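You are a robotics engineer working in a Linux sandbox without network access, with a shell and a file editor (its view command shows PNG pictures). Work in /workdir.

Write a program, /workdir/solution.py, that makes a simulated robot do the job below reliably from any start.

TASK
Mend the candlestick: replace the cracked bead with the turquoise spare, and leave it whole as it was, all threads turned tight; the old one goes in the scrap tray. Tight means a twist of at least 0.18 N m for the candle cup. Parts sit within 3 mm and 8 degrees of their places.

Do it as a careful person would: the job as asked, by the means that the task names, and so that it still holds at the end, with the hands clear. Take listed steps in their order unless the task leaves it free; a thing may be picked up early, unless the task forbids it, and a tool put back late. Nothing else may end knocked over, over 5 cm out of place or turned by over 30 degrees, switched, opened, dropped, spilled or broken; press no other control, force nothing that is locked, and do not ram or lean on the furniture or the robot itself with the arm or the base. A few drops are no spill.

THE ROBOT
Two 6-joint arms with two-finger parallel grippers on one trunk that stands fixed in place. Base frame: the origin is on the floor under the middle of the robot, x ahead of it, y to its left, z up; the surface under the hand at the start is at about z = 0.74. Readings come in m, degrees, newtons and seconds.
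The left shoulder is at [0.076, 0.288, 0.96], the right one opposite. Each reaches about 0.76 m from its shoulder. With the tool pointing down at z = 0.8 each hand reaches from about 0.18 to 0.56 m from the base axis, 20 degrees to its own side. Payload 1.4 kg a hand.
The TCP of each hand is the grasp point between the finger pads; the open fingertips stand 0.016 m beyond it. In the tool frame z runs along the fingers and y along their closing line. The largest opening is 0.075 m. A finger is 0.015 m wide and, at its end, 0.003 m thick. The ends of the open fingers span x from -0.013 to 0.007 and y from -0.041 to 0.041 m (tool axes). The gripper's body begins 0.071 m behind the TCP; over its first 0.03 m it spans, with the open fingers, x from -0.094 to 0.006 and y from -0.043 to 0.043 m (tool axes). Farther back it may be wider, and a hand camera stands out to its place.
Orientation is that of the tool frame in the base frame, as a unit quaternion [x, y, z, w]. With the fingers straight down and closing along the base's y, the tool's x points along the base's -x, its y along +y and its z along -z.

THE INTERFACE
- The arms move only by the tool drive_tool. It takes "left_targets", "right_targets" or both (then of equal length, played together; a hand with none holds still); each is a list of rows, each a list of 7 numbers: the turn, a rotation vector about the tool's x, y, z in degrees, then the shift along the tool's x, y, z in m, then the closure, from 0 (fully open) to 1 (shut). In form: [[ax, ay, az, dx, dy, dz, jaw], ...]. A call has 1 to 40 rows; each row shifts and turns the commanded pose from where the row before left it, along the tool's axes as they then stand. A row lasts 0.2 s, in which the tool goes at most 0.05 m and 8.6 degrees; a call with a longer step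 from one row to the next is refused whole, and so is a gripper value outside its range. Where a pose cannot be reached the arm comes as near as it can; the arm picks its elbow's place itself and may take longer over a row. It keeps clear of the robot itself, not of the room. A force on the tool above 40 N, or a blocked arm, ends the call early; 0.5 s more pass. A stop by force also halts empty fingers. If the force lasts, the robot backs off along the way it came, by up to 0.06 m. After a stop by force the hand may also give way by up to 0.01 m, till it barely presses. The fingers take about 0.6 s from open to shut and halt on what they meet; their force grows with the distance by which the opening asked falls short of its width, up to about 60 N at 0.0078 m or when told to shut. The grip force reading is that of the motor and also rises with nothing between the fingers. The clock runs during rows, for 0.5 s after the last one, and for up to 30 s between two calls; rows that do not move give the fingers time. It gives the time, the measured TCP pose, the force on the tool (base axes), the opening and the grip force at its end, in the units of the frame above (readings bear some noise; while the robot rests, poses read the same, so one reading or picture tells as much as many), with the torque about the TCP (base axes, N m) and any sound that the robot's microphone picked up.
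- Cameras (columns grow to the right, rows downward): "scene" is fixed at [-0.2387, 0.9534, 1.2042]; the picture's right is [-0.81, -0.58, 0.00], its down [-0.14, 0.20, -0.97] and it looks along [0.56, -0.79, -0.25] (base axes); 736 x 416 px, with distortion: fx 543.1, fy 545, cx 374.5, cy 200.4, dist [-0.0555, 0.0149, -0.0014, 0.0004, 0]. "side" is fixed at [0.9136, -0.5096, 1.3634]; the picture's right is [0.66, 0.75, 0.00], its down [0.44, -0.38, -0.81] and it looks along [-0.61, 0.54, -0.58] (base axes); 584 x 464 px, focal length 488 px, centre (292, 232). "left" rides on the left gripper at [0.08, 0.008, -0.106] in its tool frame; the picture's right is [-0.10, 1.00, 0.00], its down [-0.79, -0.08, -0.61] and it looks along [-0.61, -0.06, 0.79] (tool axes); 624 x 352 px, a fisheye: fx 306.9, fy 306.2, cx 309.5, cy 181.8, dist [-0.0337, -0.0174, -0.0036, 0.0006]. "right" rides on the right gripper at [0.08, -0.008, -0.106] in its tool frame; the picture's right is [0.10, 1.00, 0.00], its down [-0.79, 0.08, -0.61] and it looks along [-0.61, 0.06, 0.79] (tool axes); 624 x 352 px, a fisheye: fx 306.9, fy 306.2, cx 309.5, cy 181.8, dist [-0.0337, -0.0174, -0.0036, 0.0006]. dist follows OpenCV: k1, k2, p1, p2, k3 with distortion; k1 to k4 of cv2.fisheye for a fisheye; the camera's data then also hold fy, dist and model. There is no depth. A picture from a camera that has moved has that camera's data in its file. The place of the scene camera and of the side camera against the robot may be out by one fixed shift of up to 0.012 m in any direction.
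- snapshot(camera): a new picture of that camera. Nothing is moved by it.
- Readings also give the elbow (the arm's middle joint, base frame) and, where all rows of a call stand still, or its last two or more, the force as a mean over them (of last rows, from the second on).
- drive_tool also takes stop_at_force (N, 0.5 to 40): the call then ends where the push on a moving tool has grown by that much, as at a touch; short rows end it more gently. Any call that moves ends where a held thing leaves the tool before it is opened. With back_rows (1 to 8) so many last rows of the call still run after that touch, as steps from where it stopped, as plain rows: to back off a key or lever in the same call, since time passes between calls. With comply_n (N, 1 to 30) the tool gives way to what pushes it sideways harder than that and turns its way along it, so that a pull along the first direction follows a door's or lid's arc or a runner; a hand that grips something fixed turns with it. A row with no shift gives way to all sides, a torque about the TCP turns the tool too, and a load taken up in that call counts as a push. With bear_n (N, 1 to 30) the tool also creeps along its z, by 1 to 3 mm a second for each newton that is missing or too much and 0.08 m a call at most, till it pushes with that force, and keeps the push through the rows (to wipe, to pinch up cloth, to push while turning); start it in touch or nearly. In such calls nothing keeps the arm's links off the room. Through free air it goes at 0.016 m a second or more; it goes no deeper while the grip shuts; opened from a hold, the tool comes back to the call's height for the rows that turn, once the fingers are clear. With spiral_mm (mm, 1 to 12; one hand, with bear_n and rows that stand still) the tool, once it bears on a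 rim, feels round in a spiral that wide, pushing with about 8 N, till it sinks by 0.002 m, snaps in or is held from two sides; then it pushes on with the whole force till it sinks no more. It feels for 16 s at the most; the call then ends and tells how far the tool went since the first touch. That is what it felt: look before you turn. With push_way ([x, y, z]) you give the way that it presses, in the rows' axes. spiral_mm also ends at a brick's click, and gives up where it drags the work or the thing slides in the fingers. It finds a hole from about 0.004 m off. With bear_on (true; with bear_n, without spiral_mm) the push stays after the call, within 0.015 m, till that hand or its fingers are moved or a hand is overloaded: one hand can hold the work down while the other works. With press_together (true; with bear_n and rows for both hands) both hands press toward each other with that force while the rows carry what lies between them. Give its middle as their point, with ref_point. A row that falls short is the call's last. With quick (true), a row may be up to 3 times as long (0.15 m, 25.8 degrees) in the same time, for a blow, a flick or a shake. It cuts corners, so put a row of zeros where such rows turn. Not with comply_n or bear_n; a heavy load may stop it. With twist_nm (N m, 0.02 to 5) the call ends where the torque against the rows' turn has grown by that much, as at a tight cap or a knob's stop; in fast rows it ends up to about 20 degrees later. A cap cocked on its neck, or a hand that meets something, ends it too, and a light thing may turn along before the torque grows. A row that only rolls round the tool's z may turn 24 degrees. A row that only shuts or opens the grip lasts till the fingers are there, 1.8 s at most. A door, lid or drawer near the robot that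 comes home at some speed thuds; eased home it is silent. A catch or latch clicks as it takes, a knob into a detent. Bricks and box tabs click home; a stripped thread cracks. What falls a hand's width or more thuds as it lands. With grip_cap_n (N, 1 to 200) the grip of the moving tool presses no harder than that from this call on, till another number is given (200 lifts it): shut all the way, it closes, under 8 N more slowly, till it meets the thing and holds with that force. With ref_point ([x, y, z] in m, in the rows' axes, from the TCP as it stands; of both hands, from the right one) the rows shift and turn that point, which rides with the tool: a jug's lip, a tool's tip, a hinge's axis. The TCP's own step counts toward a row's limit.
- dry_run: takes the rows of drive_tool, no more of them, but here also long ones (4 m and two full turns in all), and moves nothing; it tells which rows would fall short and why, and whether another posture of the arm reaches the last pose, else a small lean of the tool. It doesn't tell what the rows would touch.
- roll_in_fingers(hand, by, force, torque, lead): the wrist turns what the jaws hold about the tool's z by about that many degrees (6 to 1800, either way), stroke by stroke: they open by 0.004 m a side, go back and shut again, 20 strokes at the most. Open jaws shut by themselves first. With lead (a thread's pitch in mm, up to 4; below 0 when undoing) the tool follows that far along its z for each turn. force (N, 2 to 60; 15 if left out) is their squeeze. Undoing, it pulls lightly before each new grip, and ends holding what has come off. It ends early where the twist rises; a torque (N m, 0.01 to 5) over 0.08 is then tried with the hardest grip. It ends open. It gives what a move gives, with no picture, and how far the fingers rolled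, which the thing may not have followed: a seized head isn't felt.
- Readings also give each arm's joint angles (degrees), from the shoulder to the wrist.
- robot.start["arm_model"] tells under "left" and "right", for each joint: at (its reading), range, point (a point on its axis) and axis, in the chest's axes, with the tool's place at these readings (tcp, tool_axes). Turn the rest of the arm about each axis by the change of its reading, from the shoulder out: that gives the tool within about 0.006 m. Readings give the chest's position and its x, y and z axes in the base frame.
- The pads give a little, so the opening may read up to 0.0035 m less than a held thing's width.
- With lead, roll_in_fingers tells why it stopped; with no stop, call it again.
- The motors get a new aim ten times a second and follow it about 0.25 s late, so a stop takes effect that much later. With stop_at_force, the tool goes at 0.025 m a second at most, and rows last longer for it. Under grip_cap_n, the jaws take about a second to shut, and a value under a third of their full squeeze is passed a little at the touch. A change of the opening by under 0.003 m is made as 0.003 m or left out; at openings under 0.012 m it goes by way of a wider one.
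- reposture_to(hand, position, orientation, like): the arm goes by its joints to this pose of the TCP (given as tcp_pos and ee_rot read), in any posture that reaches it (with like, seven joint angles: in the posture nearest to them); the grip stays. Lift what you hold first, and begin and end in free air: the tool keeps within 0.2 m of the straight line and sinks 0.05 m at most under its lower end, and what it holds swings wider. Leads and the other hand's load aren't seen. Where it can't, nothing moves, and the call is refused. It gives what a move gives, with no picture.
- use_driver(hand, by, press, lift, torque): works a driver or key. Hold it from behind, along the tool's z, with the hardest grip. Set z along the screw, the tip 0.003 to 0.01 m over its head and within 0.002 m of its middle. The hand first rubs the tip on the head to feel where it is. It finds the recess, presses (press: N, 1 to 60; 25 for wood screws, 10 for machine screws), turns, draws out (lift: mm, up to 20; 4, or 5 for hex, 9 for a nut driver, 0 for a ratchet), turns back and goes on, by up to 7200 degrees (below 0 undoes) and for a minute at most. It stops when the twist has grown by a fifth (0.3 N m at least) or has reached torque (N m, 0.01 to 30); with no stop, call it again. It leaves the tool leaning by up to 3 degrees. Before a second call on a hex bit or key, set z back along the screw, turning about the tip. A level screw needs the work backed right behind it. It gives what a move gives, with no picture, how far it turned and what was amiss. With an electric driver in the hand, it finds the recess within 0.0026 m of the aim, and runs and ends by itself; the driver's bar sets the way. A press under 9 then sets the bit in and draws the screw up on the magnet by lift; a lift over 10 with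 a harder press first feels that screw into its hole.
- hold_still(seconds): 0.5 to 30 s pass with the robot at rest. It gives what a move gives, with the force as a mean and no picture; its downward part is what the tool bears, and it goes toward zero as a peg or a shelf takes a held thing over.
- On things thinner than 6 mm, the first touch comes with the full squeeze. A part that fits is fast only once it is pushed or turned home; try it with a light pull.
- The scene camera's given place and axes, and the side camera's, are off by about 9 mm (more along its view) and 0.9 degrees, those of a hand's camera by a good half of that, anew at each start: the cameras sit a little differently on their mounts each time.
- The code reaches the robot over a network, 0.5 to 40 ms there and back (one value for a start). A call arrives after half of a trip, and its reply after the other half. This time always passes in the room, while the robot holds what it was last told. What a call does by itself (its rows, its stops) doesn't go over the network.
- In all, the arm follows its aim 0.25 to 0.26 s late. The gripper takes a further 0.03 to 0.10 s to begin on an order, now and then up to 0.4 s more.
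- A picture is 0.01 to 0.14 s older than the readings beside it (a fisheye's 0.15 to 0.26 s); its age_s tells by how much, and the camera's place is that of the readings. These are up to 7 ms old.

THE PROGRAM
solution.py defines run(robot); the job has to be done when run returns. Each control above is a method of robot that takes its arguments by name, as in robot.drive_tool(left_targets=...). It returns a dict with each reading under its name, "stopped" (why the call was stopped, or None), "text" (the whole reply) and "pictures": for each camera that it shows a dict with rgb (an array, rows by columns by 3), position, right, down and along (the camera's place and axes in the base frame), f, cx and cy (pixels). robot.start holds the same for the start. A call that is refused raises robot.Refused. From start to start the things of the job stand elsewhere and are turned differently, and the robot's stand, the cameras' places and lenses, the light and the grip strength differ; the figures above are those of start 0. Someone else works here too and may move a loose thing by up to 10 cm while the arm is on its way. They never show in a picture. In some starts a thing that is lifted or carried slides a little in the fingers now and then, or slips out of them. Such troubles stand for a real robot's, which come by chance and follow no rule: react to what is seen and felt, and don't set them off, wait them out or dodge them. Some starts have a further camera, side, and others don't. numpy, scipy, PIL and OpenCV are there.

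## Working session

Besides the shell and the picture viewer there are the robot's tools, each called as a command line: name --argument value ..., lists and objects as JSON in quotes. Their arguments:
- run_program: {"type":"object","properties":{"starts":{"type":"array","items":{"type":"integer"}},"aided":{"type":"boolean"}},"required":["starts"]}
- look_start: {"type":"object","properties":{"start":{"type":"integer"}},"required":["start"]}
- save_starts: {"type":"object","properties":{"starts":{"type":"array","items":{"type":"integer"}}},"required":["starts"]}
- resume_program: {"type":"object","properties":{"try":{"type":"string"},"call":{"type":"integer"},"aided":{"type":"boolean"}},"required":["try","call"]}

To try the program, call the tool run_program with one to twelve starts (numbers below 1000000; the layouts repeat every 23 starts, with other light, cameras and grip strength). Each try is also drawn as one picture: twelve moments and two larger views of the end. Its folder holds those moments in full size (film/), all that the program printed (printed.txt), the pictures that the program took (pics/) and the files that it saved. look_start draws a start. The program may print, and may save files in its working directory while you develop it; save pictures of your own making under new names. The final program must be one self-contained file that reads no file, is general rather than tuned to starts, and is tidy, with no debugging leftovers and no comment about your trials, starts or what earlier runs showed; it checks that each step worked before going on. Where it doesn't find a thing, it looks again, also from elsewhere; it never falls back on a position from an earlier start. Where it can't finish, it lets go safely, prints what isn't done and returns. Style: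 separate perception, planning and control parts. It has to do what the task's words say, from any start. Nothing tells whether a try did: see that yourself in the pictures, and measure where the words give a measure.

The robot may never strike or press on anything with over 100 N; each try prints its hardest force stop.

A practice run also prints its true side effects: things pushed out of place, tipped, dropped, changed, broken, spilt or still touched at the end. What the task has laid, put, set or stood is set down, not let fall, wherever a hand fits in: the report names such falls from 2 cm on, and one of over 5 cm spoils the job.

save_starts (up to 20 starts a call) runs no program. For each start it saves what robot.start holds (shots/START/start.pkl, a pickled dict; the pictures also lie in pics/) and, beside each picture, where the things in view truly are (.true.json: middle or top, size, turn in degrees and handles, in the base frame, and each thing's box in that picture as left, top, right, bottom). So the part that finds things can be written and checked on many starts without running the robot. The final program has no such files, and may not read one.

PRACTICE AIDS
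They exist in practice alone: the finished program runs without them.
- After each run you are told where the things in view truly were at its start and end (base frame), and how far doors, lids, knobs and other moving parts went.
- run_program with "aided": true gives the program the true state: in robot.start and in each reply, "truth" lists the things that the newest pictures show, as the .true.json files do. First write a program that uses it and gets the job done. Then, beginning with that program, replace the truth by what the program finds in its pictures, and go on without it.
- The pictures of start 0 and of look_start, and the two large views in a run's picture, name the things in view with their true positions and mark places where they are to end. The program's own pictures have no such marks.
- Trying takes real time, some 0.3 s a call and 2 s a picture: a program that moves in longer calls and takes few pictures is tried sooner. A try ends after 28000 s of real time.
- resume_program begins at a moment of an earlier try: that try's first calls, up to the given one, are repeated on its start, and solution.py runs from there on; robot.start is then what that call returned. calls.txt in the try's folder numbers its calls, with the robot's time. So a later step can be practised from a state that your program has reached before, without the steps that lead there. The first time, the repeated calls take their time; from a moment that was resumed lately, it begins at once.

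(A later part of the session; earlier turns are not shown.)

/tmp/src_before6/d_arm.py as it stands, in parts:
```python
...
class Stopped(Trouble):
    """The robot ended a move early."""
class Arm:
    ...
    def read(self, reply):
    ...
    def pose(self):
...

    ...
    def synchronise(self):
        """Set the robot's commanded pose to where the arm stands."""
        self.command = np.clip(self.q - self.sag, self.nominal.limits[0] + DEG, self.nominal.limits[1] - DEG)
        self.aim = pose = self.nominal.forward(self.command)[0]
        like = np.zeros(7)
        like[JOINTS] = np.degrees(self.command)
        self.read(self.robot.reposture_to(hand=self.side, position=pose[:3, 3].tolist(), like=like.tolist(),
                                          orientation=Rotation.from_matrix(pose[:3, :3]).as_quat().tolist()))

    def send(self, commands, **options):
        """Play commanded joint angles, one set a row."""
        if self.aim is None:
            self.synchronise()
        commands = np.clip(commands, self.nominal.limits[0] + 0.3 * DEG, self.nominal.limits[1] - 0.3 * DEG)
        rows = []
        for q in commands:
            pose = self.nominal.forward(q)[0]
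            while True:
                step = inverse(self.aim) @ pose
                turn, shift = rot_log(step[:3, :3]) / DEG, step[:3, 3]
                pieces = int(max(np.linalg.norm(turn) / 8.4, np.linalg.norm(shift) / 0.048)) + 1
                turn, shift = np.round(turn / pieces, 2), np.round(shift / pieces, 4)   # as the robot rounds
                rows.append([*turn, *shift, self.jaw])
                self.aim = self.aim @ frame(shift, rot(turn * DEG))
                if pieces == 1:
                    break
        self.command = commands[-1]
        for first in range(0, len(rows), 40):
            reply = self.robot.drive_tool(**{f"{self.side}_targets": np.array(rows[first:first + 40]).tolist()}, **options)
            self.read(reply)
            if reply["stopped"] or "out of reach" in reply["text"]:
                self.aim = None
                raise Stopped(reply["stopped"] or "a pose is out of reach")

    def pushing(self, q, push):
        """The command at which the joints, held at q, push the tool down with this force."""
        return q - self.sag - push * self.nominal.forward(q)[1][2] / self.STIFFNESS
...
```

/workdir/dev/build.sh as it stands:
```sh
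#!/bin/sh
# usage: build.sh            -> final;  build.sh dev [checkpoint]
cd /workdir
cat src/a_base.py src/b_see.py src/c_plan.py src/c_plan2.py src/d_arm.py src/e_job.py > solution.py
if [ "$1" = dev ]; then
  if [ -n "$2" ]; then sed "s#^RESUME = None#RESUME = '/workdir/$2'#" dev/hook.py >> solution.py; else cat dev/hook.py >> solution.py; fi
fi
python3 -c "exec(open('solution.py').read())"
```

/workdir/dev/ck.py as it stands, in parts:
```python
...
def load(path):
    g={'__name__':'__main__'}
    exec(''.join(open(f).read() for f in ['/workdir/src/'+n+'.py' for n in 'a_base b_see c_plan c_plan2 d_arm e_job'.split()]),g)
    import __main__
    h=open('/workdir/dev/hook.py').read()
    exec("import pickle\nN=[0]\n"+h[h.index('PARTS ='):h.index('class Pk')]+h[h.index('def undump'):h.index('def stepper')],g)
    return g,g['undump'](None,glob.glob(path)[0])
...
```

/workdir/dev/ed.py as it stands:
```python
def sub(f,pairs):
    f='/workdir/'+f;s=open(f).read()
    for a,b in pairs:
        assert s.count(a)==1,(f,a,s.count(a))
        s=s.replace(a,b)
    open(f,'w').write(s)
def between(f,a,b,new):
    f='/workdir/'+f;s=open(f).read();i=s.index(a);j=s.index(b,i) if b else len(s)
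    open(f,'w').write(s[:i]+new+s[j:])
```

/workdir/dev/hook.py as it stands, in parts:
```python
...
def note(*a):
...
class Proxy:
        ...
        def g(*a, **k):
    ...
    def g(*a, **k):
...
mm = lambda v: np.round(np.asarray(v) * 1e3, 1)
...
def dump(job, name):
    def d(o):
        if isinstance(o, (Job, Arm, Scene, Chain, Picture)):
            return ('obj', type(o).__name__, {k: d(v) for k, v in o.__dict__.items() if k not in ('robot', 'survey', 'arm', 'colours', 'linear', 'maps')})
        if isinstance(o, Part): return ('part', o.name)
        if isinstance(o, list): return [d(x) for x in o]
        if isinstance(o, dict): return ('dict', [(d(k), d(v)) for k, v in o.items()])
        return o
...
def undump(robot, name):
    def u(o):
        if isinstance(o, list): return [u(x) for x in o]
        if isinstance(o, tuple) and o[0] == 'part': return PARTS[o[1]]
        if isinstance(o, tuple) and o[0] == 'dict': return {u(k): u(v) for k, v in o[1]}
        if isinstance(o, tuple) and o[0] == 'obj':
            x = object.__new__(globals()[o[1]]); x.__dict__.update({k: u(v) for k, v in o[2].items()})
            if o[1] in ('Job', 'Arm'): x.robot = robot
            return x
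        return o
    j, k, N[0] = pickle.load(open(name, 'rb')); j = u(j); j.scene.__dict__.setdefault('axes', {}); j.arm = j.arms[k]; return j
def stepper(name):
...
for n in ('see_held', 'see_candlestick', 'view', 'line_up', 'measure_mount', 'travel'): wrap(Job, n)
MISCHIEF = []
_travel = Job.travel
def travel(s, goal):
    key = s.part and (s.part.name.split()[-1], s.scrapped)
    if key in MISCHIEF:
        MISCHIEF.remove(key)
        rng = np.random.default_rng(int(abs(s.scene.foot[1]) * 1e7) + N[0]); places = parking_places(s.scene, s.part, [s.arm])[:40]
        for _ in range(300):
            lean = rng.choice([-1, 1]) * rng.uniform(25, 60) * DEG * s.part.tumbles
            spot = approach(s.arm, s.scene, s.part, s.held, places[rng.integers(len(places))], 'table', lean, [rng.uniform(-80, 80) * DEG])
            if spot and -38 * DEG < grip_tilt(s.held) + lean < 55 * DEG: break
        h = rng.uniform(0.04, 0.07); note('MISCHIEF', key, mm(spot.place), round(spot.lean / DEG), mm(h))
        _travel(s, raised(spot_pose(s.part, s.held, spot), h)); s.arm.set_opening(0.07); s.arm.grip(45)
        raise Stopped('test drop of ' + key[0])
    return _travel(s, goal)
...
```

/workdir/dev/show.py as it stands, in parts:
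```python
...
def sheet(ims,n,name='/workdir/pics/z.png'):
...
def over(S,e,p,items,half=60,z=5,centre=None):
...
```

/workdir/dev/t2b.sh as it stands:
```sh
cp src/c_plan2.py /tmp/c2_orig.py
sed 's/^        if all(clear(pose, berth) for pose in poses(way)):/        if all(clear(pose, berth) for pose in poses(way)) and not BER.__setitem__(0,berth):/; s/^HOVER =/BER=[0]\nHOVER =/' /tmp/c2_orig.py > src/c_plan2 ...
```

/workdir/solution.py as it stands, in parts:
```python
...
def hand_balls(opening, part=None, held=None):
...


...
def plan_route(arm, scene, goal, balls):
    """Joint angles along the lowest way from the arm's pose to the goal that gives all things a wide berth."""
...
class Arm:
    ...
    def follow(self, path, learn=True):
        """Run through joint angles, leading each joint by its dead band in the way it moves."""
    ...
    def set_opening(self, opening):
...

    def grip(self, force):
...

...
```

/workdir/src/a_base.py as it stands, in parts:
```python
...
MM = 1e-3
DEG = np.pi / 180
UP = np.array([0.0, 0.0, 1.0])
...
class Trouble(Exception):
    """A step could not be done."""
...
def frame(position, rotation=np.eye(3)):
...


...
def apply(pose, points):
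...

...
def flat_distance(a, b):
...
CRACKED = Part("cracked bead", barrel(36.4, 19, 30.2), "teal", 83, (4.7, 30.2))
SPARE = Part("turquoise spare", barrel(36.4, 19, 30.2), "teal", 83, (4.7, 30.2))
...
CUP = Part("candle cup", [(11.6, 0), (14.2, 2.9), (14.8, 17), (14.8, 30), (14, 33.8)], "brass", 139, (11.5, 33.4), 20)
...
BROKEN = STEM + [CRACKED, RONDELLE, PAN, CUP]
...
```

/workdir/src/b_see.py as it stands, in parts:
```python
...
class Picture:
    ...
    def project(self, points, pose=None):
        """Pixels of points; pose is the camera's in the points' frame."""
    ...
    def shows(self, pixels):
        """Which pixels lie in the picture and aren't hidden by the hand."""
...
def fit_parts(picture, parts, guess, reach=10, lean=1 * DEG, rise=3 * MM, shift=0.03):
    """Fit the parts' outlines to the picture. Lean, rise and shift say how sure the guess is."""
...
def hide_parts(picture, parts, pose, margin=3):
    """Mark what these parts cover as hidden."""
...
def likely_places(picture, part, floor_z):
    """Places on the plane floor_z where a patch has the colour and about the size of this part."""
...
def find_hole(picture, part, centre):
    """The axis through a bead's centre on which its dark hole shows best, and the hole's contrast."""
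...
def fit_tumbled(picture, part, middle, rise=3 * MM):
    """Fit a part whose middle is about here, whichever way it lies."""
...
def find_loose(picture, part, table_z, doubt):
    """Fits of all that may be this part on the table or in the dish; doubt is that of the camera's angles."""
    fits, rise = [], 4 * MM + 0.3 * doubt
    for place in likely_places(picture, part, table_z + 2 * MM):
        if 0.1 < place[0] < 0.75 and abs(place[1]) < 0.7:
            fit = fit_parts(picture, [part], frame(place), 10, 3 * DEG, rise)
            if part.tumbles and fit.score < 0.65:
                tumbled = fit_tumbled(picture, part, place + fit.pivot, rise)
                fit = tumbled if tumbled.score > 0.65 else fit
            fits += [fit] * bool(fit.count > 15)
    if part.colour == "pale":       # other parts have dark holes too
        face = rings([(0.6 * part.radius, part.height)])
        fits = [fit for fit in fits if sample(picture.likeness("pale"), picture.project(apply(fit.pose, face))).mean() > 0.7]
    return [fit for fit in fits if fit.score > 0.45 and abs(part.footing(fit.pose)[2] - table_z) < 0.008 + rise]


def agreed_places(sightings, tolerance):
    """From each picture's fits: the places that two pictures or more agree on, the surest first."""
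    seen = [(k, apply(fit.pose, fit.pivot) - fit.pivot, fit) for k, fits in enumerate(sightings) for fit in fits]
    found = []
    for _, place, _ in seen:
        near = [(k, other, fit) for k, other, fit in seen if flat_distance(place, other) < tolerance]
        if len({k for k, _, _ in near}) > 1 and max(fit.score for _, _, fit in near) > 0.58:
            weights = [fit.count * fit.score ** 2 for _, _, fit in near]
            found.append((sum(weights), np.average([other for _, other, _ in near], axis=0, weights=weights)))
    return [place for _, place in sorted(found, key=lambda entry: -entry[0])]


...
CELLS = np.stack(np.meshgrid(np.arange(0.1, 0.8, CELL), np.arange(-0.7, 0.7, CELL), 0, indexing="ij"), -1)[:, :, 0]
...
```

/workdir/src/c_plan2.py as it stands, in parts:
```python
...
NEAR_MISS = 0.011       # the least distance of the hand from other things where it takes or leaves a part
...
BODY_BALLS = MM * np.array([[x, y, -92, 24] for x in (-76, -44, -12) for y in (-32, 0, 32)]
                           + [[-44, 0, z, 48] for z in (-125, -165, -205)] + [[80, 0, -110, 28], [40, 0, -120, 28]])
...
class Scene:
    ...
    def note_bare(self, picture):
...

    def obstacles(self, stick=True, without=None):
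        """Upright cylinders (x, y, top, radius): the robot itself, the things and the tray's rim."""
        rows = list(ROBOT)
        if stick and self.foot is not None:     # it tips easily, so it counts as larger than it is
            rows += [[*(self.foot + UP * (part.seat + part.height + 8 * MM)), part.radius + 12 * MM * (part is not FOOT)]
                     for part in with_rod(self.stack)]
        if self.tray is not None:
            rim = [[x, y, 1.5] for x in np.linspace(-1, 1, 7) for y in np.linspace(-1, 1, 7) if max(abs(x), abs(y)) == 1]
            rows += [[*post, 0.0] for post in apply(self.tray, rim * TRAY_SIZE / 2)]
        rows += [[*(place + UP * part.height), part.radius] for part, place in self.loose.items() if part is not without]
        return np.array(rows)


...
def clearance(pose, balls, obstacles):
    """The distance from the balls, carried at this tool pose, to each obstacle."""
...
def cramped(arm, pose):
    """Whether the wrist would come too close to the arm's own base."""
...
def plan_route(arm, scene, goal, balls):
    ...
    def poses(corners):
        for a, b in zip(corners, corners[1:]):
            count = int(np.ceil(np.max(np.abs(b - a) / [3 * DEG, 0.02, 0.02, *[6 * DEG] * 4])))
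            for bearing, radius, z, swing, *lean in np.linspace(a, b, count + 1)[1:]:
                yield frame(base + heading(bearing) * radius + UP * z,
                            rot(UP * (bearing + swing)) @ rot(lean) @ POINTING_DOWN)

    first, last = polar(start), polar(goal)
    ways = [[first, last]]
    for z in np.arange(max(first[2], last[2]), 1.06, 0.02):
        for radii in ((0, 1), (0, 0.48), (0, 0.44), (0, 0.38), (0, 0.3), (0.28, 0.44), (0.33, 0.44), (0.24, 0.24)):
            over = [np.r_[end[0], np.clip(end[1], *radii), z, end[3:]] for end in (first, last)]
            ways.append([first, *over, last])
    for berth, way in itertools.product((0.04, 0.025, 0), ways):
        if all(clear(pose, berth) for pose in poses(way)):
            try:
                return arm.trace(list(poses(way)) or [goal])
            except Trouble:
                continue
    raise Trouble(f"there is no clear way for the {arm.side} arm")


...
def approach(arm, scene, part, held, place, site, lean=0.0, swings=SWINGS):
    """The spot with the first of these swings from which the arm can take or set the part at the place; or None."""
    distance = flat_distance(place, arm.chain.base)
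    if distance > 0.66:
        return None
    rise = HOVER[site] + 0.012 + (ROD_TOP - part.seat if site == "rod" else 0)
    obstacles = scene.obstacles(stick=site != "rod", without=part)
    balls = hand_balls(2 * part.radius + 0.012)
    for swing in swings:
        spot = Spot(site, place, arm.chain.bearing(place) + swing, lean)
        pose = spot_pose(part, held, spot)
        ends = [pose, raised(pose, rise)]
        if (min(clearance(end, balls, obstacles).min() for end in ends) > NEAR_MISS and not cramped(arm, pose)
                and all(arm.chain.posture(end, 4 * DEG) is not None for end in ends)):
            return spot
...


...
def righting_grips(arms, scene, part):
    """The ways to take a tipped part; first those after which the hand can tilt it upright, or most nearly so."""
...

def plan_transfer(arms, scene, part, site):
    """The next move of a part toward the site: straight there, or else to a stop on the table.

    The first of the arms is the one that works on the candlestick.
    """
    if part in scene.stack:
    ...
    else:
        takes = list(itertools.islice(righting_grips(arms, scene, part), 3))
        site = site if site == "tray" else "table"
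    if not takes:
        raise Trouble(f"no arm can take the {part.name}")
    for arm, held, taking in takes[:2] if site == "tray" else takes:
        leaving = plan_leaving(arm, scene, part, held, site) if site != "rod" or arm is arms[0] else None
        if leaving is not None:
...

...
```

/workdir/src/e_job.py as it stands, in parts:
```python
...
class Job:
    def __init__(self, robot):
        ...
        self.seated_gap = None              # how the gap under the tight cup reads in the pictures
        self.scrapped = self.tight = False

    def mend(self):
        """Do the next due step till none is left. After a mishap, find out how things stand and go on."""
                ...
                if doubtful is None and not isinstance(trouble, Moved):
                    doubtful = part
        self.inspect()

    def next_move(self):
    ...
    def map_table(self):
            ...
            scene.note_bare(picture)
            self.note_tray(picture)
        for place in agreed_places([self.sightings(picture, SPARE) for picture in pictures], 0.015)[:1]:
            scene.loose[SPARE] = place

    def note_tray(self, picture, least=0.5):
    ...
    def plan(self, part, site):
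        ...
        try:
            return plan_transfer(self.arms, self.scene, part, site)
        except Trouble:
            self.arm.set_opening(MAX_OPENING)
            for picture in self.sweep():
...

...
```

run_program --starts '[184,197,195,200]' --aided true

```text
start 184: the program ran to its end; ended at 1308 s after 727 calls; force stops 0; side effects: none; picture: runs/032_start184/film.png
truly, at the start (base frame, m): candlestick foot middle [0.412, 0.052, 0.814], turned 65.0 degrees; brass spacer middle [0.412, 0.052, 0.78], turned 65.0 degrees; lapis globe middle [0.412, 0.052, 0.804], turned 65.0 degrees; turquoise spare middle [0.432, -0.257, 0.759], turned 104.0 degrees; howlite rondelle middle [0.412, 0.052, 0.86], turned 65.0 degrees; drip pan middle [0.412, 0.052, 0.873], turned 65.0 degrees; candle cup middle [0.412, 0.052, 0.896], turned 65.0 degrees; cracked bead middle [0.412, 0.052, 0.838], turned 65.0 degrees; scrap tray top [0.413, 0.226, 0.744], turned -82.0 degrees; malachite spare middle [0.448, -0.319, 0.756], turned 104.0 degrees; spares dish middle [0.447, -0.315, 0.746], turned -76.0 degrees; amethyst spare middle [0.463, -0.377, 0.756], turned 104.0 degrees; candlestick leaflet middle [0.677, -0.197, 0.873], turned -95.0 degrees; scrap tray middle [0.413, 0.226, 0.755], turned -82.0 degrees
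truly, at the end (base frame, m): candlestick foot middle [0.412, 0.054, 0.814], turned 63.0 degrees; brass spacer middle [0.412, 0.055, 0.78], turned 63.0 degrees; lapis globe middle [0.412, 0.055, 0.804], turned 62.0 degrees; turquoise spare middle [0.412, 0.055, 0.838], turned 124.0 degrees; howlite rondelle middle [0.413, 0.055, 0.86], turned 60.0 degrees; drip pan middle [0.413, 0.055, 0.873], turned 61.0 degrees; candle cup middle [0.412, 0.054, 0.896], turned 172.0 degrees; cracked bead middle [0.41, 0.223, 0.759], turned 53.0 degrees; scrap tray top [0.413, 0.226, 0.744], turned -82.0 degrees; malachite spare middle [0.448, -0.319, 0.756], turned 104.0 degrees; amethyst spare middle [0.463, -0.377, 0.756], turned 104.0 degrees; spares dish middle [0.447, -0.315, 0.746], turned -76.0 degrees; scrap tray middle [0.413, 0.226, 0.755], turned -82.0 degrees; polishing cloth middle [0.58, 0.5, 0.758], its own corners [[0.632, 0.576, 0.741], [0.581, 0.583, 0.748], [0.557, 0.406, 0.741], [0.663, 0.486, 0.753]], 29% lying open
Setback: test drop of cup.
Setback: test drop of bead.
Setback: test drop of spare.
Setback: the turquoise spare wasn't as expected.
Setback: test drop of cup.
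The candle cup is tightened with about 0.28 N m.
DONE
calls 727 pics 164 cpu 79

start 197: the program ran to its end; ended at 1263 s after 688 calls; force stops 0; side effects: none; picture: runs/032_start197/film.png
truly, at the start (base frame, m): candlestick foot middle [0.387, 0.046, 0.814], turned -172.0 degrees; brass spacer middle [0.387, 0.046, 0.78], turned -172.0 degrees; lapis globe middle [0.387, 0.046, 0.804], turned -172.0 degrees; turquoise spare middle [0.544, 0.035, 0.759], turned 135.0 degrees; howlite rondelle middle [0.387, 0.046, 0.86], turned -172.0 degrees; drip pan middle [0.387, 0.046, 0.873], turned -172.0 degrees; candle cup middle [0.387, 0.046, 0.896], turned -172.0 degrees; cracked bead middle [0.387, 0.046, 0.838], turned -172.0 degrees; scrap tray top [0.216, 0.258, 0.744], turned -30.0 degrees; scrap tray middle [0.216, 0.258, 0.755], turned -30.0 degrees; amethyst spare middle [0.632, -0.052, 0.756], turned 135.0 degrees; malachite spare middle [0.59, -0.01, 0.756], turned 135.0 degrees; spares dish middle [0.587, -0.007, 0.746], turned -45.0 degrees; candlestick leaflet middle [0.645, 0.318, 0.873], turned -27.0 degrees
truly, at the end (base frame, m): candlestick foot middle [0.389, 0.054, 0.814], turned 173.0 degrees; brass spacer middle [0.389, 0.053, 0.78], turned 173.0 degrees; lapis globe middle [0.389, 0.053, 0.804], turned 173.0 degrees; turquoise spare middle [0.389, 0.053, 0.838], turned 60.0 degrees; howlite rondelle middle [0.389, 0.053, 0.86], turned 174.0 degrees; drip pan middle [0.389, 0.053, 0.873], turned 172.0 degrees; candle cup middle [0.389, 0.054, 0.896], turned 64.0 degrees; cracked bead middle [0.219, 0.265, 0.761], turned -51.0 degrees; scrap tray top [0.216, 0.258, 0.744], turned -30.0 degrees; scrap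 tray middle [0.216, 0.258, 0.755], turned -30.0 degrees; candlestick leaflet middle [0.645, 0.318, 0.873], turned -27.0 degrees; polishing cloth middle [0.092, 0.658, 0.758], its own corners [[0.075, 0.748, 0.741], [0.034, 0.717, 0.748], [0.142, 0.575, 0.741], [0.16, 0.707, 0.753]], 29% lying open
Setback: test drop of cup.
Setback: test drop of bead.
Setback: test drop of spare.
Setback: test drop of cup.
The candle cup is tightened with about 0.25 N m.
DONE
calls 688 pics 156 cpu 84

start 195: the program ran to its end; ended at 1314 s after 743 calls; force stops 0; side effects: none; picture: runs/032_start195/film.png
truly, at the start (base frame, m): candlestick foot middle [0.353, -0.153, 0.814], turned 145.0 degrees; brass spacer middle [0.353, -0.153, 0.78], turned 145.0 degrees; lapis globe middle [0.353, -0.153, 0.804], turned 145.0 degrees; turquoise spare middle [0.35, -0.365, 0.759], turned 79.0 degrees; howlite rondelle middle [0.353, -0.153, 0.86], turned 145.0 degrees; drip pan middle [0.353, -0.153, 0.873], turned 145.0 degrees; candle cup middle [0.353, -0.153, 0.896], turned 145.0 degrees; cracked bead middle [0.353, -0.153, 0.838], turned 145.0 degrees; scrap tray top [0.333, 0.072, 0.744], turned -86.0 degrees; polishing cloth middle [0.48, 0.4, 0.758], its own corners [[0.532, 0.476, 0.741], [0.481, 0.483, 0.748], [0.457, 0.306, 0.741], [0.563, 0.386, 0.753]], 29% lying open; malachite spare middle [0.338, -0.428, 0.756], turned 79.0 degrees; scrap tray middle [0.333, 0.072, 0.755], turned -86.0 degrees; spares dish middle [0.339, -0.424, 0.746], turned -101.0 degrees; amethyst spare middle [0.327, -0.487, 0.756], turned 79.0 degrees; candlestick leaflet middle [0.624, -0.23, 0.873], turned -99.0 degrees
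truly, at the end (base frame, m): candlestick foot middle [0.353, -0.151, 0.814], turned 142.0 degrees; brass spacer middle [0.352, -0.152, 0.78], turned 141.0 degrees; lapis globe middle [0.352, -0.152, 0.804], turned 141.0 degrees; turquoise spare middle [0.354, -0.151, 0.838], turned 119.0 degrees; howlite rondelle middle [0.353, -0.151, 0.86], turned 142.0 degrees; drip pan middle [0.353, -0.151, 0.873], turned 142.0 degrees; candle cup middle [0.353, -0.151, 0.896], turned 81.0 degrees; cracked bead middle [0.336, 0.07, 0.759], turned -25.0 degrees; scrap tray top [0.333, 0.072, 0.744], turned -86.0 degrees; malachite spare middle [0.338, -0.428, 0.756], turned 79.0 degrees; spares dish middle [0.339, -0.424, 0.746], turned -101.0 degrees; amethyst spare middle [0.327, -0.487, 0.756], turned 79.0 degrees; polishing cloth middle [0.48, 0.4, 0.758], its own corners [[0.532, 0.476, 0.741], [0.481, 0.483, 0.748], [0.457, 0.306, 0.741], [0.563, 0.386, 0.753]], 29% lying open; scrap tray middle [0.333, 0.072, 0.755], turned -86.0 degrees; candlestick leaflet middle [0.652, -0.233, 0.873], turned -93.0 degrees
Setback: there is no clear way for the right arm.
Setback: test drop of bead.
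Setback: stopped in row 6 (right hand): the held thing left the tool; the commanded pose is now the measured one.
Setback: the tray is a little way off.
Setback: stopped in row 6 (right hand): the held thing left the tool; the commanded pose is now the measured one.
Setback: test drop of spare.
Setback: test drop of cup.
Setback: the candle cup doesn't stand where it was set down.
The candle cup is tightened with about 0.26 N m.
DONE
calls 743 pics 163 cpu 75

start 200: the program ran to its end; ended at 794 s after 397 calls; force stops 0; side effects: none; picture: runs/032_start200/film.png
truly, at the start (base frame, m): candlestick foot middle [0.404, 0.016, 0.814], turned 72.0 degrees; brass spacer middle [0.404, 0.016, 0.78], turned 72.0 degrees; lapis globe middle [0.404, 0.016, 0.804], turned 72.0 degrees; turquoise spare middle [0.358, -0.254, 0.759], turned 103.0 degrees; howlite rondelle middle [0.404, 0.016, 0.86], turned 72.0 degrees; drip pan middle [0.404, 0.016, 0.873], turned 72.0 degrees; candle cup middle [0.404, 0.016, 0.896], turned 72.0 degrees; cracked bead middle [0.404, 0.016, 0.838], turned 72.0 degrees; scrap tray top [0.366, 0.244, 0.744], turned -58.0 degrees; malachite spare middle [0.373, -0.317, 0.756], turned 103.0 degrees; spares dish middle [0.372, -0.313, 0.746], turned -77.0 degrees; amethyst spare middle [0.386, -0.375, 0.756], turned 103.0 degrees; scrap tray middle [0.366, 0.244, 0.755], turned -58.0 degrees; candlestick leaflet middle [0.69, -0.048, 0.873], turned -102.0 degrees
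truly, at the end (base frame, m): candlestick foot middle [0.403, 0.016, 0.814], turned 75.0 degrees; brass spacer middle [0.403, 0.016, 0.78], turned 75.0 degrees; lapis globe middle [0.403, 0.016, 0.804], turned 75.0 degrees; turquoise spare middle [0.314, -0.146, 0.755], turned 128.0 degrees; howlite rondelle middle [0.291, 0.08, 0.747], turned 72.0 degrees; drip pan middle [0.433, 0.139, 0.746], turned 92.0 degrees; candle cup middle [0.347, 0.124, 0.758], turned 36.0 degrees; cracked bead middle [0.363, 0.242, 0.761], turned 43.0 degrees; scrap tray top [0.366, 0.244, 0.744], turned -58.0 degrees; amethyst spare middle [0.386, -0.375, 0.756], turned 103.0 degrees; malachite spare middle [0.373, -0.317, 0.756], turned 103.0 degrees; spares dish middle [0.372, -0.313, 0.746], turned -77.0 degrees; scrap tray middle [0.366, 0.244, 0.755], turned -58.0 degrees; polishing cloth middle [0.53, 0.5, 0.758], its own corners [[0.582, 0.576, 0.741], [0.531, 0.583, 0.748], [0.507, 0.406, 0.741], [0.613, 0.486, 0.753]], 29% lying open
Setback: test drop of cup.
Setback: stopped in row 35 (left hand): the held thing left the tool; the commanded pose is now the measured one.
Setback: the cracked bead wasn't as expected.
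Setback: a pose is out of reach.
NOT FINISHED it found no way there; nothing moved
Not done: fit the turquoise spare; fit the rondelle; fit the drip pan; fit the candle cup; tighten the candle cup.
calls 397 pics 113 cpu 48
```

```bash
cd /workdir && for s in 184 197 195; do echo "## $s"; grep -n "MISCHIEF\|examine\|RAISED\|leans', [-1-9]\|!!" runs/032_start$s/notes.txt | sed -E 's/ +/ /g' | cut -c1-150; done
```

```text
## 184
13:[43] examine [ 443.3 -259.4 748. ]
14:[49] examine -> (([ 445.8, -256.4, 748.1]), ([ -0., 0., 100.]))
44:[190] MISCHIEF ('cup', False) [300. 80. 746.2] -40 56.7
45:[194] set_down RAISED Stopped test drop of cup
48:[199] examine [293.1 72.4 743. ]
49:[205] examine -> (([294. , 72.1, 741.8]), ([-33., -61., 72.]))
78:[250] MISCHIEF ('bead', False) [400. 440. 746.2] -34 59.2
79:[253] set_down RAISED Stopped test drop of bead
82:[258] examine [393.5 435.8 747.2]
83:[264] examine -> (([394.8, 436.9, 746.3]), ([ 0., 0., 100.]))
112:[317] MISCHIEF ('spare', True) [ 420. -100. 746.2] -27 43.7
113:[320] set_down RAISED Stopped test drop of spare
116:[325] examine [ 365.3 -138.4 745.9]
117:[331] examine -> (([ 365.6, -137.4, 745.7]), ([ 1., 0., 100.]))
124:[338] examine [388.2 -74. 747.2]
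125:[344] examine -> (([389.6, -75.5, 746.5]), ([ 0., -0., 100.]))
127:[344] pick_up RAISED Moved the turquoise spare wasn't as expected
195:[431] plan_transfer -> ('left', 'tilt', 31, 'yaw', -118, 'leans', -44, 0, 'table', ([320. , 140. , 746.2]))
196:[431] plan_transfer -> ('left', 'tilt', 31, 'yaw', -118, 'leans', -44, 0, 'table', ([320. , 140. , 746.2]))
201:[446] MISCHIEF ('cup', True) [360. 380. 746.2] -51 60.9
202:[449] set_down RAISED Stopped test drop of cup
205:[454] examine [307.5 325.6 740.8]
206:[460] examine -> (([307.1, 326.9, 741.6]), ([-72., -69., 7.]))
209:[460] plan_transfer -> ('left', 'tilt', 52, 'yaw', -128, 'leans', -86, -10, 'table', ([320. , 140. , 746.2]))
210:[460] plan_transfer -> ('left', 'tilt', 52, 'yaw', -128, 'leans', -86, -10, 'table', ([320. , 140. , 746.2]))
## 197
41:[194] MISCHIEF ('cup', False) [440. 220. 748.1] -29 67.4
42:[197] set_down RAISED Stopped test drop of cup
45:[202] examine [401. 230.1 748.3]
46:[208] examine -> (([402.2, 229.9, 747.1]), ([ 1., -0., 100.]))
75:[268] MISCHIEF ('bead', False) [340. 380. 748.1] -33 46.2
76:[271] set_down RAISED Stopped test drop of bead
89:[326] examine [352.7 377.4 750.2]
90:[332] examine -> (([351.6, 378.5, 747.1]), ([ 40., -54., 74.]))
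93:[332] plan_transfer -> ('left', 'tilt', 29, 'yaw', -54, 'leans', -42, -39, 'tray', ([217.5, 263. , 752.1]))
94:[333] plan_transfer -> ('left', 'tilt', 29, 'yaw', -54, 'leans', -42, -39, 'tray', ([217.5, 263. , 752.1]))
109:[366] MISCHIEF ('spare', True) [480. 180. 748.1] 29 53.7
110:[369] put_on RAISED Stopped test drop of spare
113:[374] examine [473.6 174.4 748.2]
114:[380] examine -> (([472.6, 174.8, 747.6]), ([ 0., -0., 100.]))
185:[475] MISCHIEF ('cup', True) [380. 220. 748.1] -32 43.4
186:[478] put_on RAISED Stopped test drop of cup
189:[483] examine [372.3 229. 748.1]
190:[489] examine -> (([372.6, 228.6, 747.4]), ([ 0., -0., 100.]))
## 195
40:[185] MISCHIEF ('cup', False) [ 380. -260. 747.3] -42 52.1
41:[185] travel RAISED Trouble there is no clear way for the right arm
75:[245] MISCHIEF ('bead', False) [ 460. -480. 747.3] -30 52.6
76:[248] set_down RAISED Stopped test drop of bead
79:[253] examine [ 458.4 -473.8 748.7]
80:[259] examine -> (([ 460. , -474.7, 747.5]), ([ 1., -3., 100.]))
87:[267] !! stopped in row 6 (right hand): the held thing left the tool; the commanded pose is now the measured one time_s: 534.0 / left_tcp_pos: [0.2
88:[267] pick_up RAISED Stopped stopped in row 6 (right hand): the held thing left the tool; the commanded pose is now the measured one
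91:[273] examine [ 481.6 -418.2 748.8]
92:[279] examine -> (([ 482.5, -418.3, 747.7]), ([ -1., 1., 100.]))
102:[293] set_down RAISED Moved the tray is a little way off
113:[309] !! stopped in row 6 (right hand): the held thing left the tool; the commanded pose is now the measured one time_s: 606.5 / left_tcp_pos: [0.
114:[309] pick_up RAISED Stopped stopped in row 6 (right hand): the held thing left the tool; the commanded pose is now the measured one
117:[315] examine [ 353.5 -372.9 748.1]
118:[321] examine -> (([ 353.2, -372.3, 747.1]), ([ -4., -2., 100.]))
127:[330] MISCHIEF ('spare', True) [ 460. -520. 747.3] 40 57.6
128:[333] put_on RAISED Stopped test drop of spare
131:[338] examine [ 459.8 -514.5 744.7]
132:[344] examine -> (([ 460.2, -514.1, 743.3]), ([ 7., 66., 75.]))
135:[344] plan_transfer -> ('right', 'tilt', -13, 'yaw', -96, 'leans', 41, 0, 'table', ([300. , -60. , 747.3]))
136:[344] plan_transfer -> ('right', 'tilt', -13, 'yaw', -96, 'leans', 41, 0, 'table', ([300. , -60. , 747.3]))
219:[459] MISCHIEF ('cup', True) [ 440. -300. 747.3] -35 42.1
220:[462] put_on RAISED Stopped test drop of cup
223:[467] examine [ 471.6 -342.1 749.1]
224:[473] examine -> (([ 474.9, -340.3, 742.3]), ([ 63., -78., 6.]))
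227:[473] plan_transfer -> ('right', 'tilt', 66, 'yaw', -59, 'leans', -87, -24, 'table', ([ 440. , -300. , 747.3]))
228:[473] plan_transfer -> ('right', 'tilt', 66, 'yaw', -59, 'leans', -87, -24, 'table', ([ 440. , -300. , 747.3]))
235:[494] set_down RAISED Trouble the candle cup doesn't stand where it was set down
238:[499] examine [ 432.4 -306.3 747.5]
239:[505] examine -> (([ 432. , -305.1, 747.1]), ([ 0., -1., 100.]))
```

```bash
cd /workdir && sed -n '/transfer turquoise spare rod/,$p' runs/032_start200/notes.txt | sed -E 's/ +/ /g' | cut -c1-330 | head -50; tail -12 runs/032_start200/calls.txt | cut -c1-200
```

```text
[371] ===== transfer turquoise spare rod cpu 45
[371] plan_transfer -> ('right', 'tilt', 14, 'yaw', 8, 'leans', 0, 0, 'table', ([280. , 0. , 747.6]))
[372] plan_transfer -> ('right', 'tilt', 14, 'yaw', 8, 'leans', 0, 0, 'table', ([280. , 0. , 747.6]))
[372] pick_up 
[381] take -> ((34.5), ([-0.8, 0. , 0.2]))
[383] fit_held -> ((0.68), ([ 0.8, 0.2, -1.7]), 0)
[383] set_down (([280. , 0. , 747.6]), 0, 0, 'table')
[383] MISCHIEF ('spare', True) [320. -60. 747.6] 30 47.0
[384] !! None time_s: 771.8 / left_tcp_pos: [0.2855, 0.378, 1.0169] / left_ee_rot: [-0.155, 0.986, 0.004, 0.057] / left_contact_force: [0.1, -0.9, -2.0] / left_wrist_torque: [-0.03, -0.04, 0.03] / left_grip_width: 0.0484 / left_gripper_force: 0.0 / left_joint angles: [-19.4, -3.1, 0.0, 98.4, 78.2, 89.2, -1.5] / left_elbow: [0.06
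[384] travel RAISED Stopped a pose is out of reach
[384] ===== recover turquoise spare cpu 47
[385] Traceback (most recent call last):
 File "solution.py", line 2082, in run
 job.mend(); print('DONE')
 ~~~~~~~~^^
 File "solution.py", line 1324, in mend
 self.recover(doubtful)
 ~~~~~~~~~~~~^^^^^^^^^^
 File "solution.py", line 2032, in g
 try: return f(s, *a)
 ~^^^^^^^
 File "solution.py", line 1907, in recover
 self.get_clear()
 ~~~~~~~~~~~~~~^^
 File "solution.py", line 1893, in get_clear
 arm.stay(4)
 ~~~~~~~~^^^
 File "solution.py", line 1247, in stay
 self.synchronise()
 ~~~~~~~~~~~~~~~~^^
 File "solution.py", line 1120, in synchronise
 self.read(self.robot.reposture_to(hand=self.side, position=pose[:3, 3].tolist(), like=like.tolist(),
 ~~~~~~~~~~~~~~~~~~~~~~~^^^^^^^^^^^^^^^^^^^^^^^^^^^^^^^^^^^^^^^^^^^^^^^^^^^^^^^^^^^^^^^^^^^
 orientation=Rotation.from_matrix(pose[:3, :3]).as_quat().tolist()))
 ^^^^^^^^^^^^^^^^^^^^^^^^^^^^^^^^^^^^^^^^^^^^^^^^^^^^^^^^^^^^^^^^^^
 File "solution.py", line 1968, in g
 o = f(*a, **k)
 return self._answer()
 ~~~~~~~~~~~~^^
Refused: it found no way there; nothing moved

[385] give_up 
[387] ===== transfer turquoise spare table cpu 47
[387] set_down (([ 320. , -140. , 747.6]), 0, 0, 'table')
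[389] fit_held -> ((0.67), ([ 0.3, -0. , -0.3]), 0)
[392] let_go (([ -89.5, -157.5, -3.4]), ([ 0.7, -0.2, 3.5]))
[396] set_down -> [ 0.8 -0.2 -3.9]
385 773.1 s drive_tool
386 774.5 s drive_tool
387 778.8 s drive_tool
388 778.8 s snapshot
389 780.9 s drive_tool
390 782.8 s drive_tool
391 784.4 s drive_tool
392 785.3 s drive_tool
393 786.6 s drive_tool
394 788.7 s drive_tool
395 788.7 s snapshot
396 793.6 s drive_tool
```

```bash
cd /workdir && cat > /tmp/f9.py <<'E'
import sys,time;sys.path.insert(0,'/workdir')
from dev.show import *
S=src();globals().update({k:v for k,v in S.items() if k[0]!='_'})
np.set_printoptions(precision=3,suppress=True,linewidth=200)
R=Run(S,'032_start197');ims=[]
for e0 in R.L:
  if 272<=e0['n']<=332 and e0['side']=='left':
    e,p=R.get(e0['n']);tz=e['foot'][2];c=np.array([.3516,.3785,tz+.018])
    if not p.shows(p.project(c[None]))[0]: continue
    pl=[x for x in likely_places(p,CRACKED,tz+.002) if flat_distance(x,c)<.03]
    f=fit_parts(p,[CRACKED],frame(c-UP*.015),10,3*DEG,4*MM);g=fit_tumbled(p,CRACKED,c,4*MM)
    print(e['n'],len(pl),round(f.score,2),round(g.score,2),g.pose[:3,2],round(find_hole(p,CRACKED,apply(g.pose,g.pivot))[1],2))
    ims.append(over(S,e,p,[([CRACKED],g.pose)],35,4))
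sheet(ims[:5],5)
E
python3 /tmp/f9.py
```

```text
276 1 0.3 0.55 [ 0.318 -0.576  0.753] 0.47
278 1 0.35 0.51 [ 0.386 -0.463  0.798] 0.82
280 1 0.38 0.56 [ 0.713 -0.521  0.469] 0.16
282 1 0.31 0.47 [ 0.323 -0.658  0.68 ] 0.65
286 1 0.3 0.4 [ 0.195 -0.562  0.804] 0.43
294 1 0.35 0.43 [ 0.373 -0.651  0.662] 0.6
296 1 0.43 0.6 [ 0.37  -0.491  0.789] 0.63
298 1 0.32 0.48 [ 0.428 -0.487  0.762] 0.44
```

View /workdir/pics/z.png

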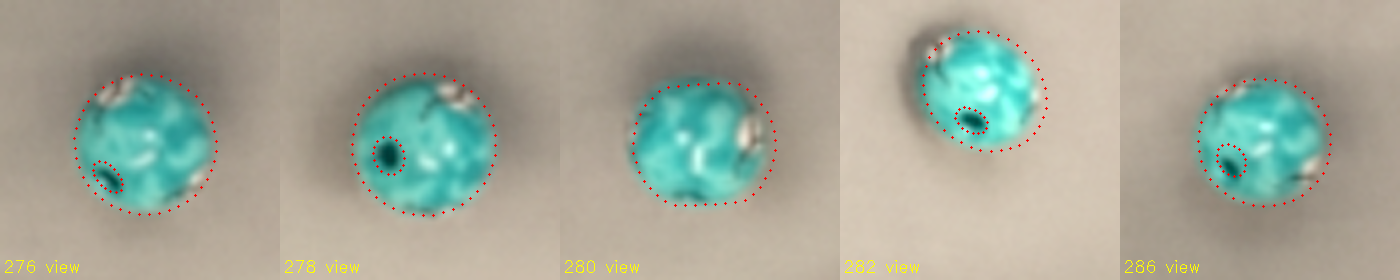

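```bash
cd /workdir && cat > /tmp/e3.py <<'E'
import sys;sys.path.insert(0,'/workdir/dev')
from ed import *
sub('src/b_see.py',[('''            if part.tumbles and fit.score < 0.65:
                tumbled = fit_tumbled(picture, part, place + fit.pivot, rise)
                fit = tumbled if tumbled.score > 0.65 else fit
''','''            if part.tumbles and fit.score < 0.65:
                tumbled = fit_tumbled(picture, part, place + fit.pivot, rise)
                if tumbled.score > (0.65 if part is CUP else fit.score):    # a cup's outlines fit many a drawing
                    fit = tumbled
'''),
('''def agreed_places(sightings, tolerance):''','''def agreed_places(sightings, least_score):'''),
('''if flat_distance(place, other) < tolerance]''','''if flat_distance(place, other) < 0.015]'''),
('''in near) > 0.58:''','''in near) > least_score:''')])
sub('src/c_plan2.py',[('''    def obstacles(self,''','''    def is_bare(self, point):
        return self.bare.flat[np.argmin(flat_distance(CELLS, point))] > 0.01

    def obstacles(self,'''),
('''    ways = [[first, last]]
    for z in np.arange(max(first[2], last[2]), 1.06, 0.02):
        for radii in ((0, 1), (0, 0.48), (0, 0.44), (0, 0.38), (0, 0.3), (0.28, 0.44), (0.33, 0.44), (0.24, 0.24)):
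            over = [np.r_[end[0], np.clip(end[1], *radii), z, end[3:]] for end in (first, last)]
            ways.append([first, *over, last])
''','''    ways = [[first, last]]
    for eased, z in itertools.product((False, True), np.arange(max(first[2], last[2]), 1.06, 0.02)):
        for radii in ((0, 1), (0, 0.48), (0, 0.44), (0, 0.38), (0, 0.3), (0.28, 0.44), (0.33, 0.44), (0.24, 0.24)):
            over = [np.r_[end[0], np.clip(end[1], *radii), z, end[3], [0, -10 * DEG, 0] if eased else end[4:]]
                    for end in (first, last)]
            ways.append([first, *over, last])
'''),
('''        if (min(clearance(end, balls, obstacles).min() for end in ends) > NEAR_MISS and not cramped(arm, pose)
''','''        low_corners = [point for point in apply(pose, BODY_BALLS[:3, :3]) if point[2] < scene.table_z + 0.08]
        if (min(clearance(end, balls, obstacles).min() for end in ends) > NEAR_MISS and not cramped(arm, pose)
                and (site != "table" or all(map(scene.is_bare, low_corners)))
'''),
('''def plan_transfer(arms, scene, part, site):
    """The next move of a part toward the site: straight there, or else to a stop on the table.

    The first of the arms is the one that works on the candlestick.
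    """''','''def plan_transfer(arms, scene, part, site, failures=0):
    """The next move of a part toward the site: straight there, or else to a stop on the table.

    The first of the arms is the one that works on the candlestick. After failures, other grips come first.
    """'''),
('''righting_grips(arms, scene, part), 3))''','''righting_grips(arms, scene, part), 6))'''),
('''        raise Trouble(f"no arm can take the {part.name}")
''','''        raise Trouble(f"no arm can take the {part.name}")
    takes = takes[max(failures - 1, 0):] + takes[:max(failures - 1, 0)]
'''),
])
sub('src/d_arm.py',[('''        """Set the robot's commanded pose to where the arm stands."""''','''        """Set the robot's commanded pose to where the arm stands; tells whether the robot did so."""'''),
('''        self.read(self.robot.reposture_to(hand=self.side, position=pose[:3, 3].tolist(), like=like.tolist(),
                                          orientation=Rotation.from_matrix(pose[:3, :3]).as_quat().tolist()))

    def send(self, commands, **options):
        """Play commanded joint angles, one set a row."""
        if self.aim is None:
            self.synchronise()
''','''        try:
            self.read(self.robot.reposture_to(hand=self.side, position=pose[:3, 3].tolist(), like=like.tolist(),
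                                              orientation=Rotation.from_matrix(pose[:3, :3]).as_quat().tolist()))
        except self.robot.Refused:
            return False
        return True

    def send(self, commands, **options):
        """Play commanded joint angles, one set a row; None stands for holding the present command."""
        in_step = self.aim is not None or self.synchronise()
        commands = [self.command if q is None else q for q in commands]
'''),
('''                raise Stopped(reply["stopped"] or "a pose is out of reach")
''','''                raise Stopped(reply["stopped"] or "a pose is out of reach")
        if not in_step:
            self.aim = None
'''),
('''        if self.aim is None:
            self.synchronise()
        self.send([self.command] * rows, **options)''','''        self.send([None] * rows, **options)''')])
sub('src/e_job.py',[('for picture in pictures], 0.015)[:1]','for picture in pictures], 0.58)[:1]'),
('''                                for picture in pictures], 0.015)
        if places:''','''                                for picture in pictures], 0.5 if part.tumbles else 0.58)
        for picture in pictures:
            self.scene.note_bare(picture)
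        if places:'''),
('''        self.scrapped = self.tight = False
''','''        self.scrapped = self.tight = False
        self.failures = Counter()           # (part, site) -> how often that move has gone wrong
'''),
('''                    doubtful = part
''','''                    doubtful = part
                    self.failures[part, site] += 1
'''),
('''        try:
            return plan_transfer(self.arms, self.scene, part, site)
''','''        try:
            return plan_transfer(self.arms, self.scene, part, site, self.failures[part, site])
'''),
('''                self.note_tray(picture)
            return plan_transfer(self.arms, self.scene, part, site)''','''                self.note_tray(picture)
            return plan_transfer(self.arms, self.scene, part, site, self.failures[part, site])'''),
])
sub('dev/hook.py',[("not in ('robot', 'survey', 'arm',","not in ('robot', 'survey', 'failures', 'arm',"),("j.scene.__dict__.setdefault('axes', {});","j.scene.__dict__.setdefault('axes', {}); j.failures = Counter();"),
("< 55 * DEG: break","< 45 * DEG and s.scene.bare.flat[np.argmin(flat_distance(CELLS, spot.place))] > 0.055: break")])
E
python3 /tmp/e3.py && cat > /tmp/f10.py <<'E'
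import sys,time;sys.path.insert(0,'/workdir')
from dev.show import *
from dev.lay import L
S=src();globals().update({k:v for k,v in S.items() if k[0]!='_'})
np.set_printoptions(precision=3,suppress=True,linewidth=200)
out=[]
for d in sorted(glob.glob('runs/03[012]_*')):
    R=Run(S,d[5:]);seen=[]
    for e in R.L:
        if 'map_table' in e['tag0']:
            e,p=R.get(e['n']);hide_parts(p,BROKEN,frame(e['foot']));seen.append(find_loose(p,SPARE,e['foot'][2],0));foot=e['foot']
    T=L[int(d[-3:])%23];t=np.array(T['turquoise spare']['centre'])-T['candlestick foot']['centre']+foot
    out.append(f"{d[-3:]}:{sorted({int(round(flat_distance(x,t)*1e3,-1)) for x in agreed_places(seen,.5)})}{sum(flat_distance(f.pose[:3,3],t)>.04 for s in seen for f in s)}")
print(*out)
E
python3 /tmp/f10.py & sh dev/t2b.sh | awk '{printf "%s ", ($0 ~ /!!/ ? $0 : $1":"$NF)}'; wait
```

```text
139:[0]0 142:[0]0 143:[0]0 144:[0]0 150:[0]0 151:[0]0 152:[0]0 153:[]0 155:[]0 157:[0]0 158:[0]0 160:[0]0 153:[0]0 161:[]0 163:[0]0 164:[0]0 169:[0]0 170:[0]0 172:[0]0 174:[0]0 177:[]0 179:[0]0 180:[0]0 183:[0]0 184:[]0 195:[0]0 197:[0]0 200:[]0
0:2s 1:2s 2:3s 3:2s 4:1s 5:2s 6:7s 7:3s 8:2s 9:3s 10:3s 11:2s 12:1s 13:3s 14:1s 15:6s 16:2s 17:3s 18:2s 19:3s 20:3s 21:1s 22:3s 
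```

```bash
cd /workdir && cat > /tmp/e4.py <<'E'
import sys;sys.path.insert(0,'/workdir/dev')
from ed import *
sub('dev/hook.py',[("""    if key in MISCHIEF:
""","""    if key in ENROUTE:
        ENROUTE.remove(key)
        rng = np.random.default_rng(int(abs(s.scene.foot[1]) * 1e7) + N[0])
        path = plan_route(s.arm, s.scene, goal, hand_balls(s.arm.opening, s.part, s.held))
        s.arm.follow(path[:rng.integers(len(path)) + 1]); note('MISCHIEF', key, mm((s.arm.pose @ s.held)[:3, 3] - s.scene.foot))
        s.arm.set_opening(0.07); s.arm.grip(45)
        raise Stopped('test drop of ' + key[0])
    if key in MISCHIEF:
"""),("MISCHIEF = []\n","MISCHIEF = []\nENROUTE = []\n")])
E
python3 /tmp/e4.py; sh dev/build.sh dev && sed -i "s/^ENROUTE = \[\]/ENROUTE = [('cup', False), ('pan', False), ('bead', False), ('spare', True), ('rondelle', True), ('cup', True)]/" solution.py
```

```text
(no output)
```

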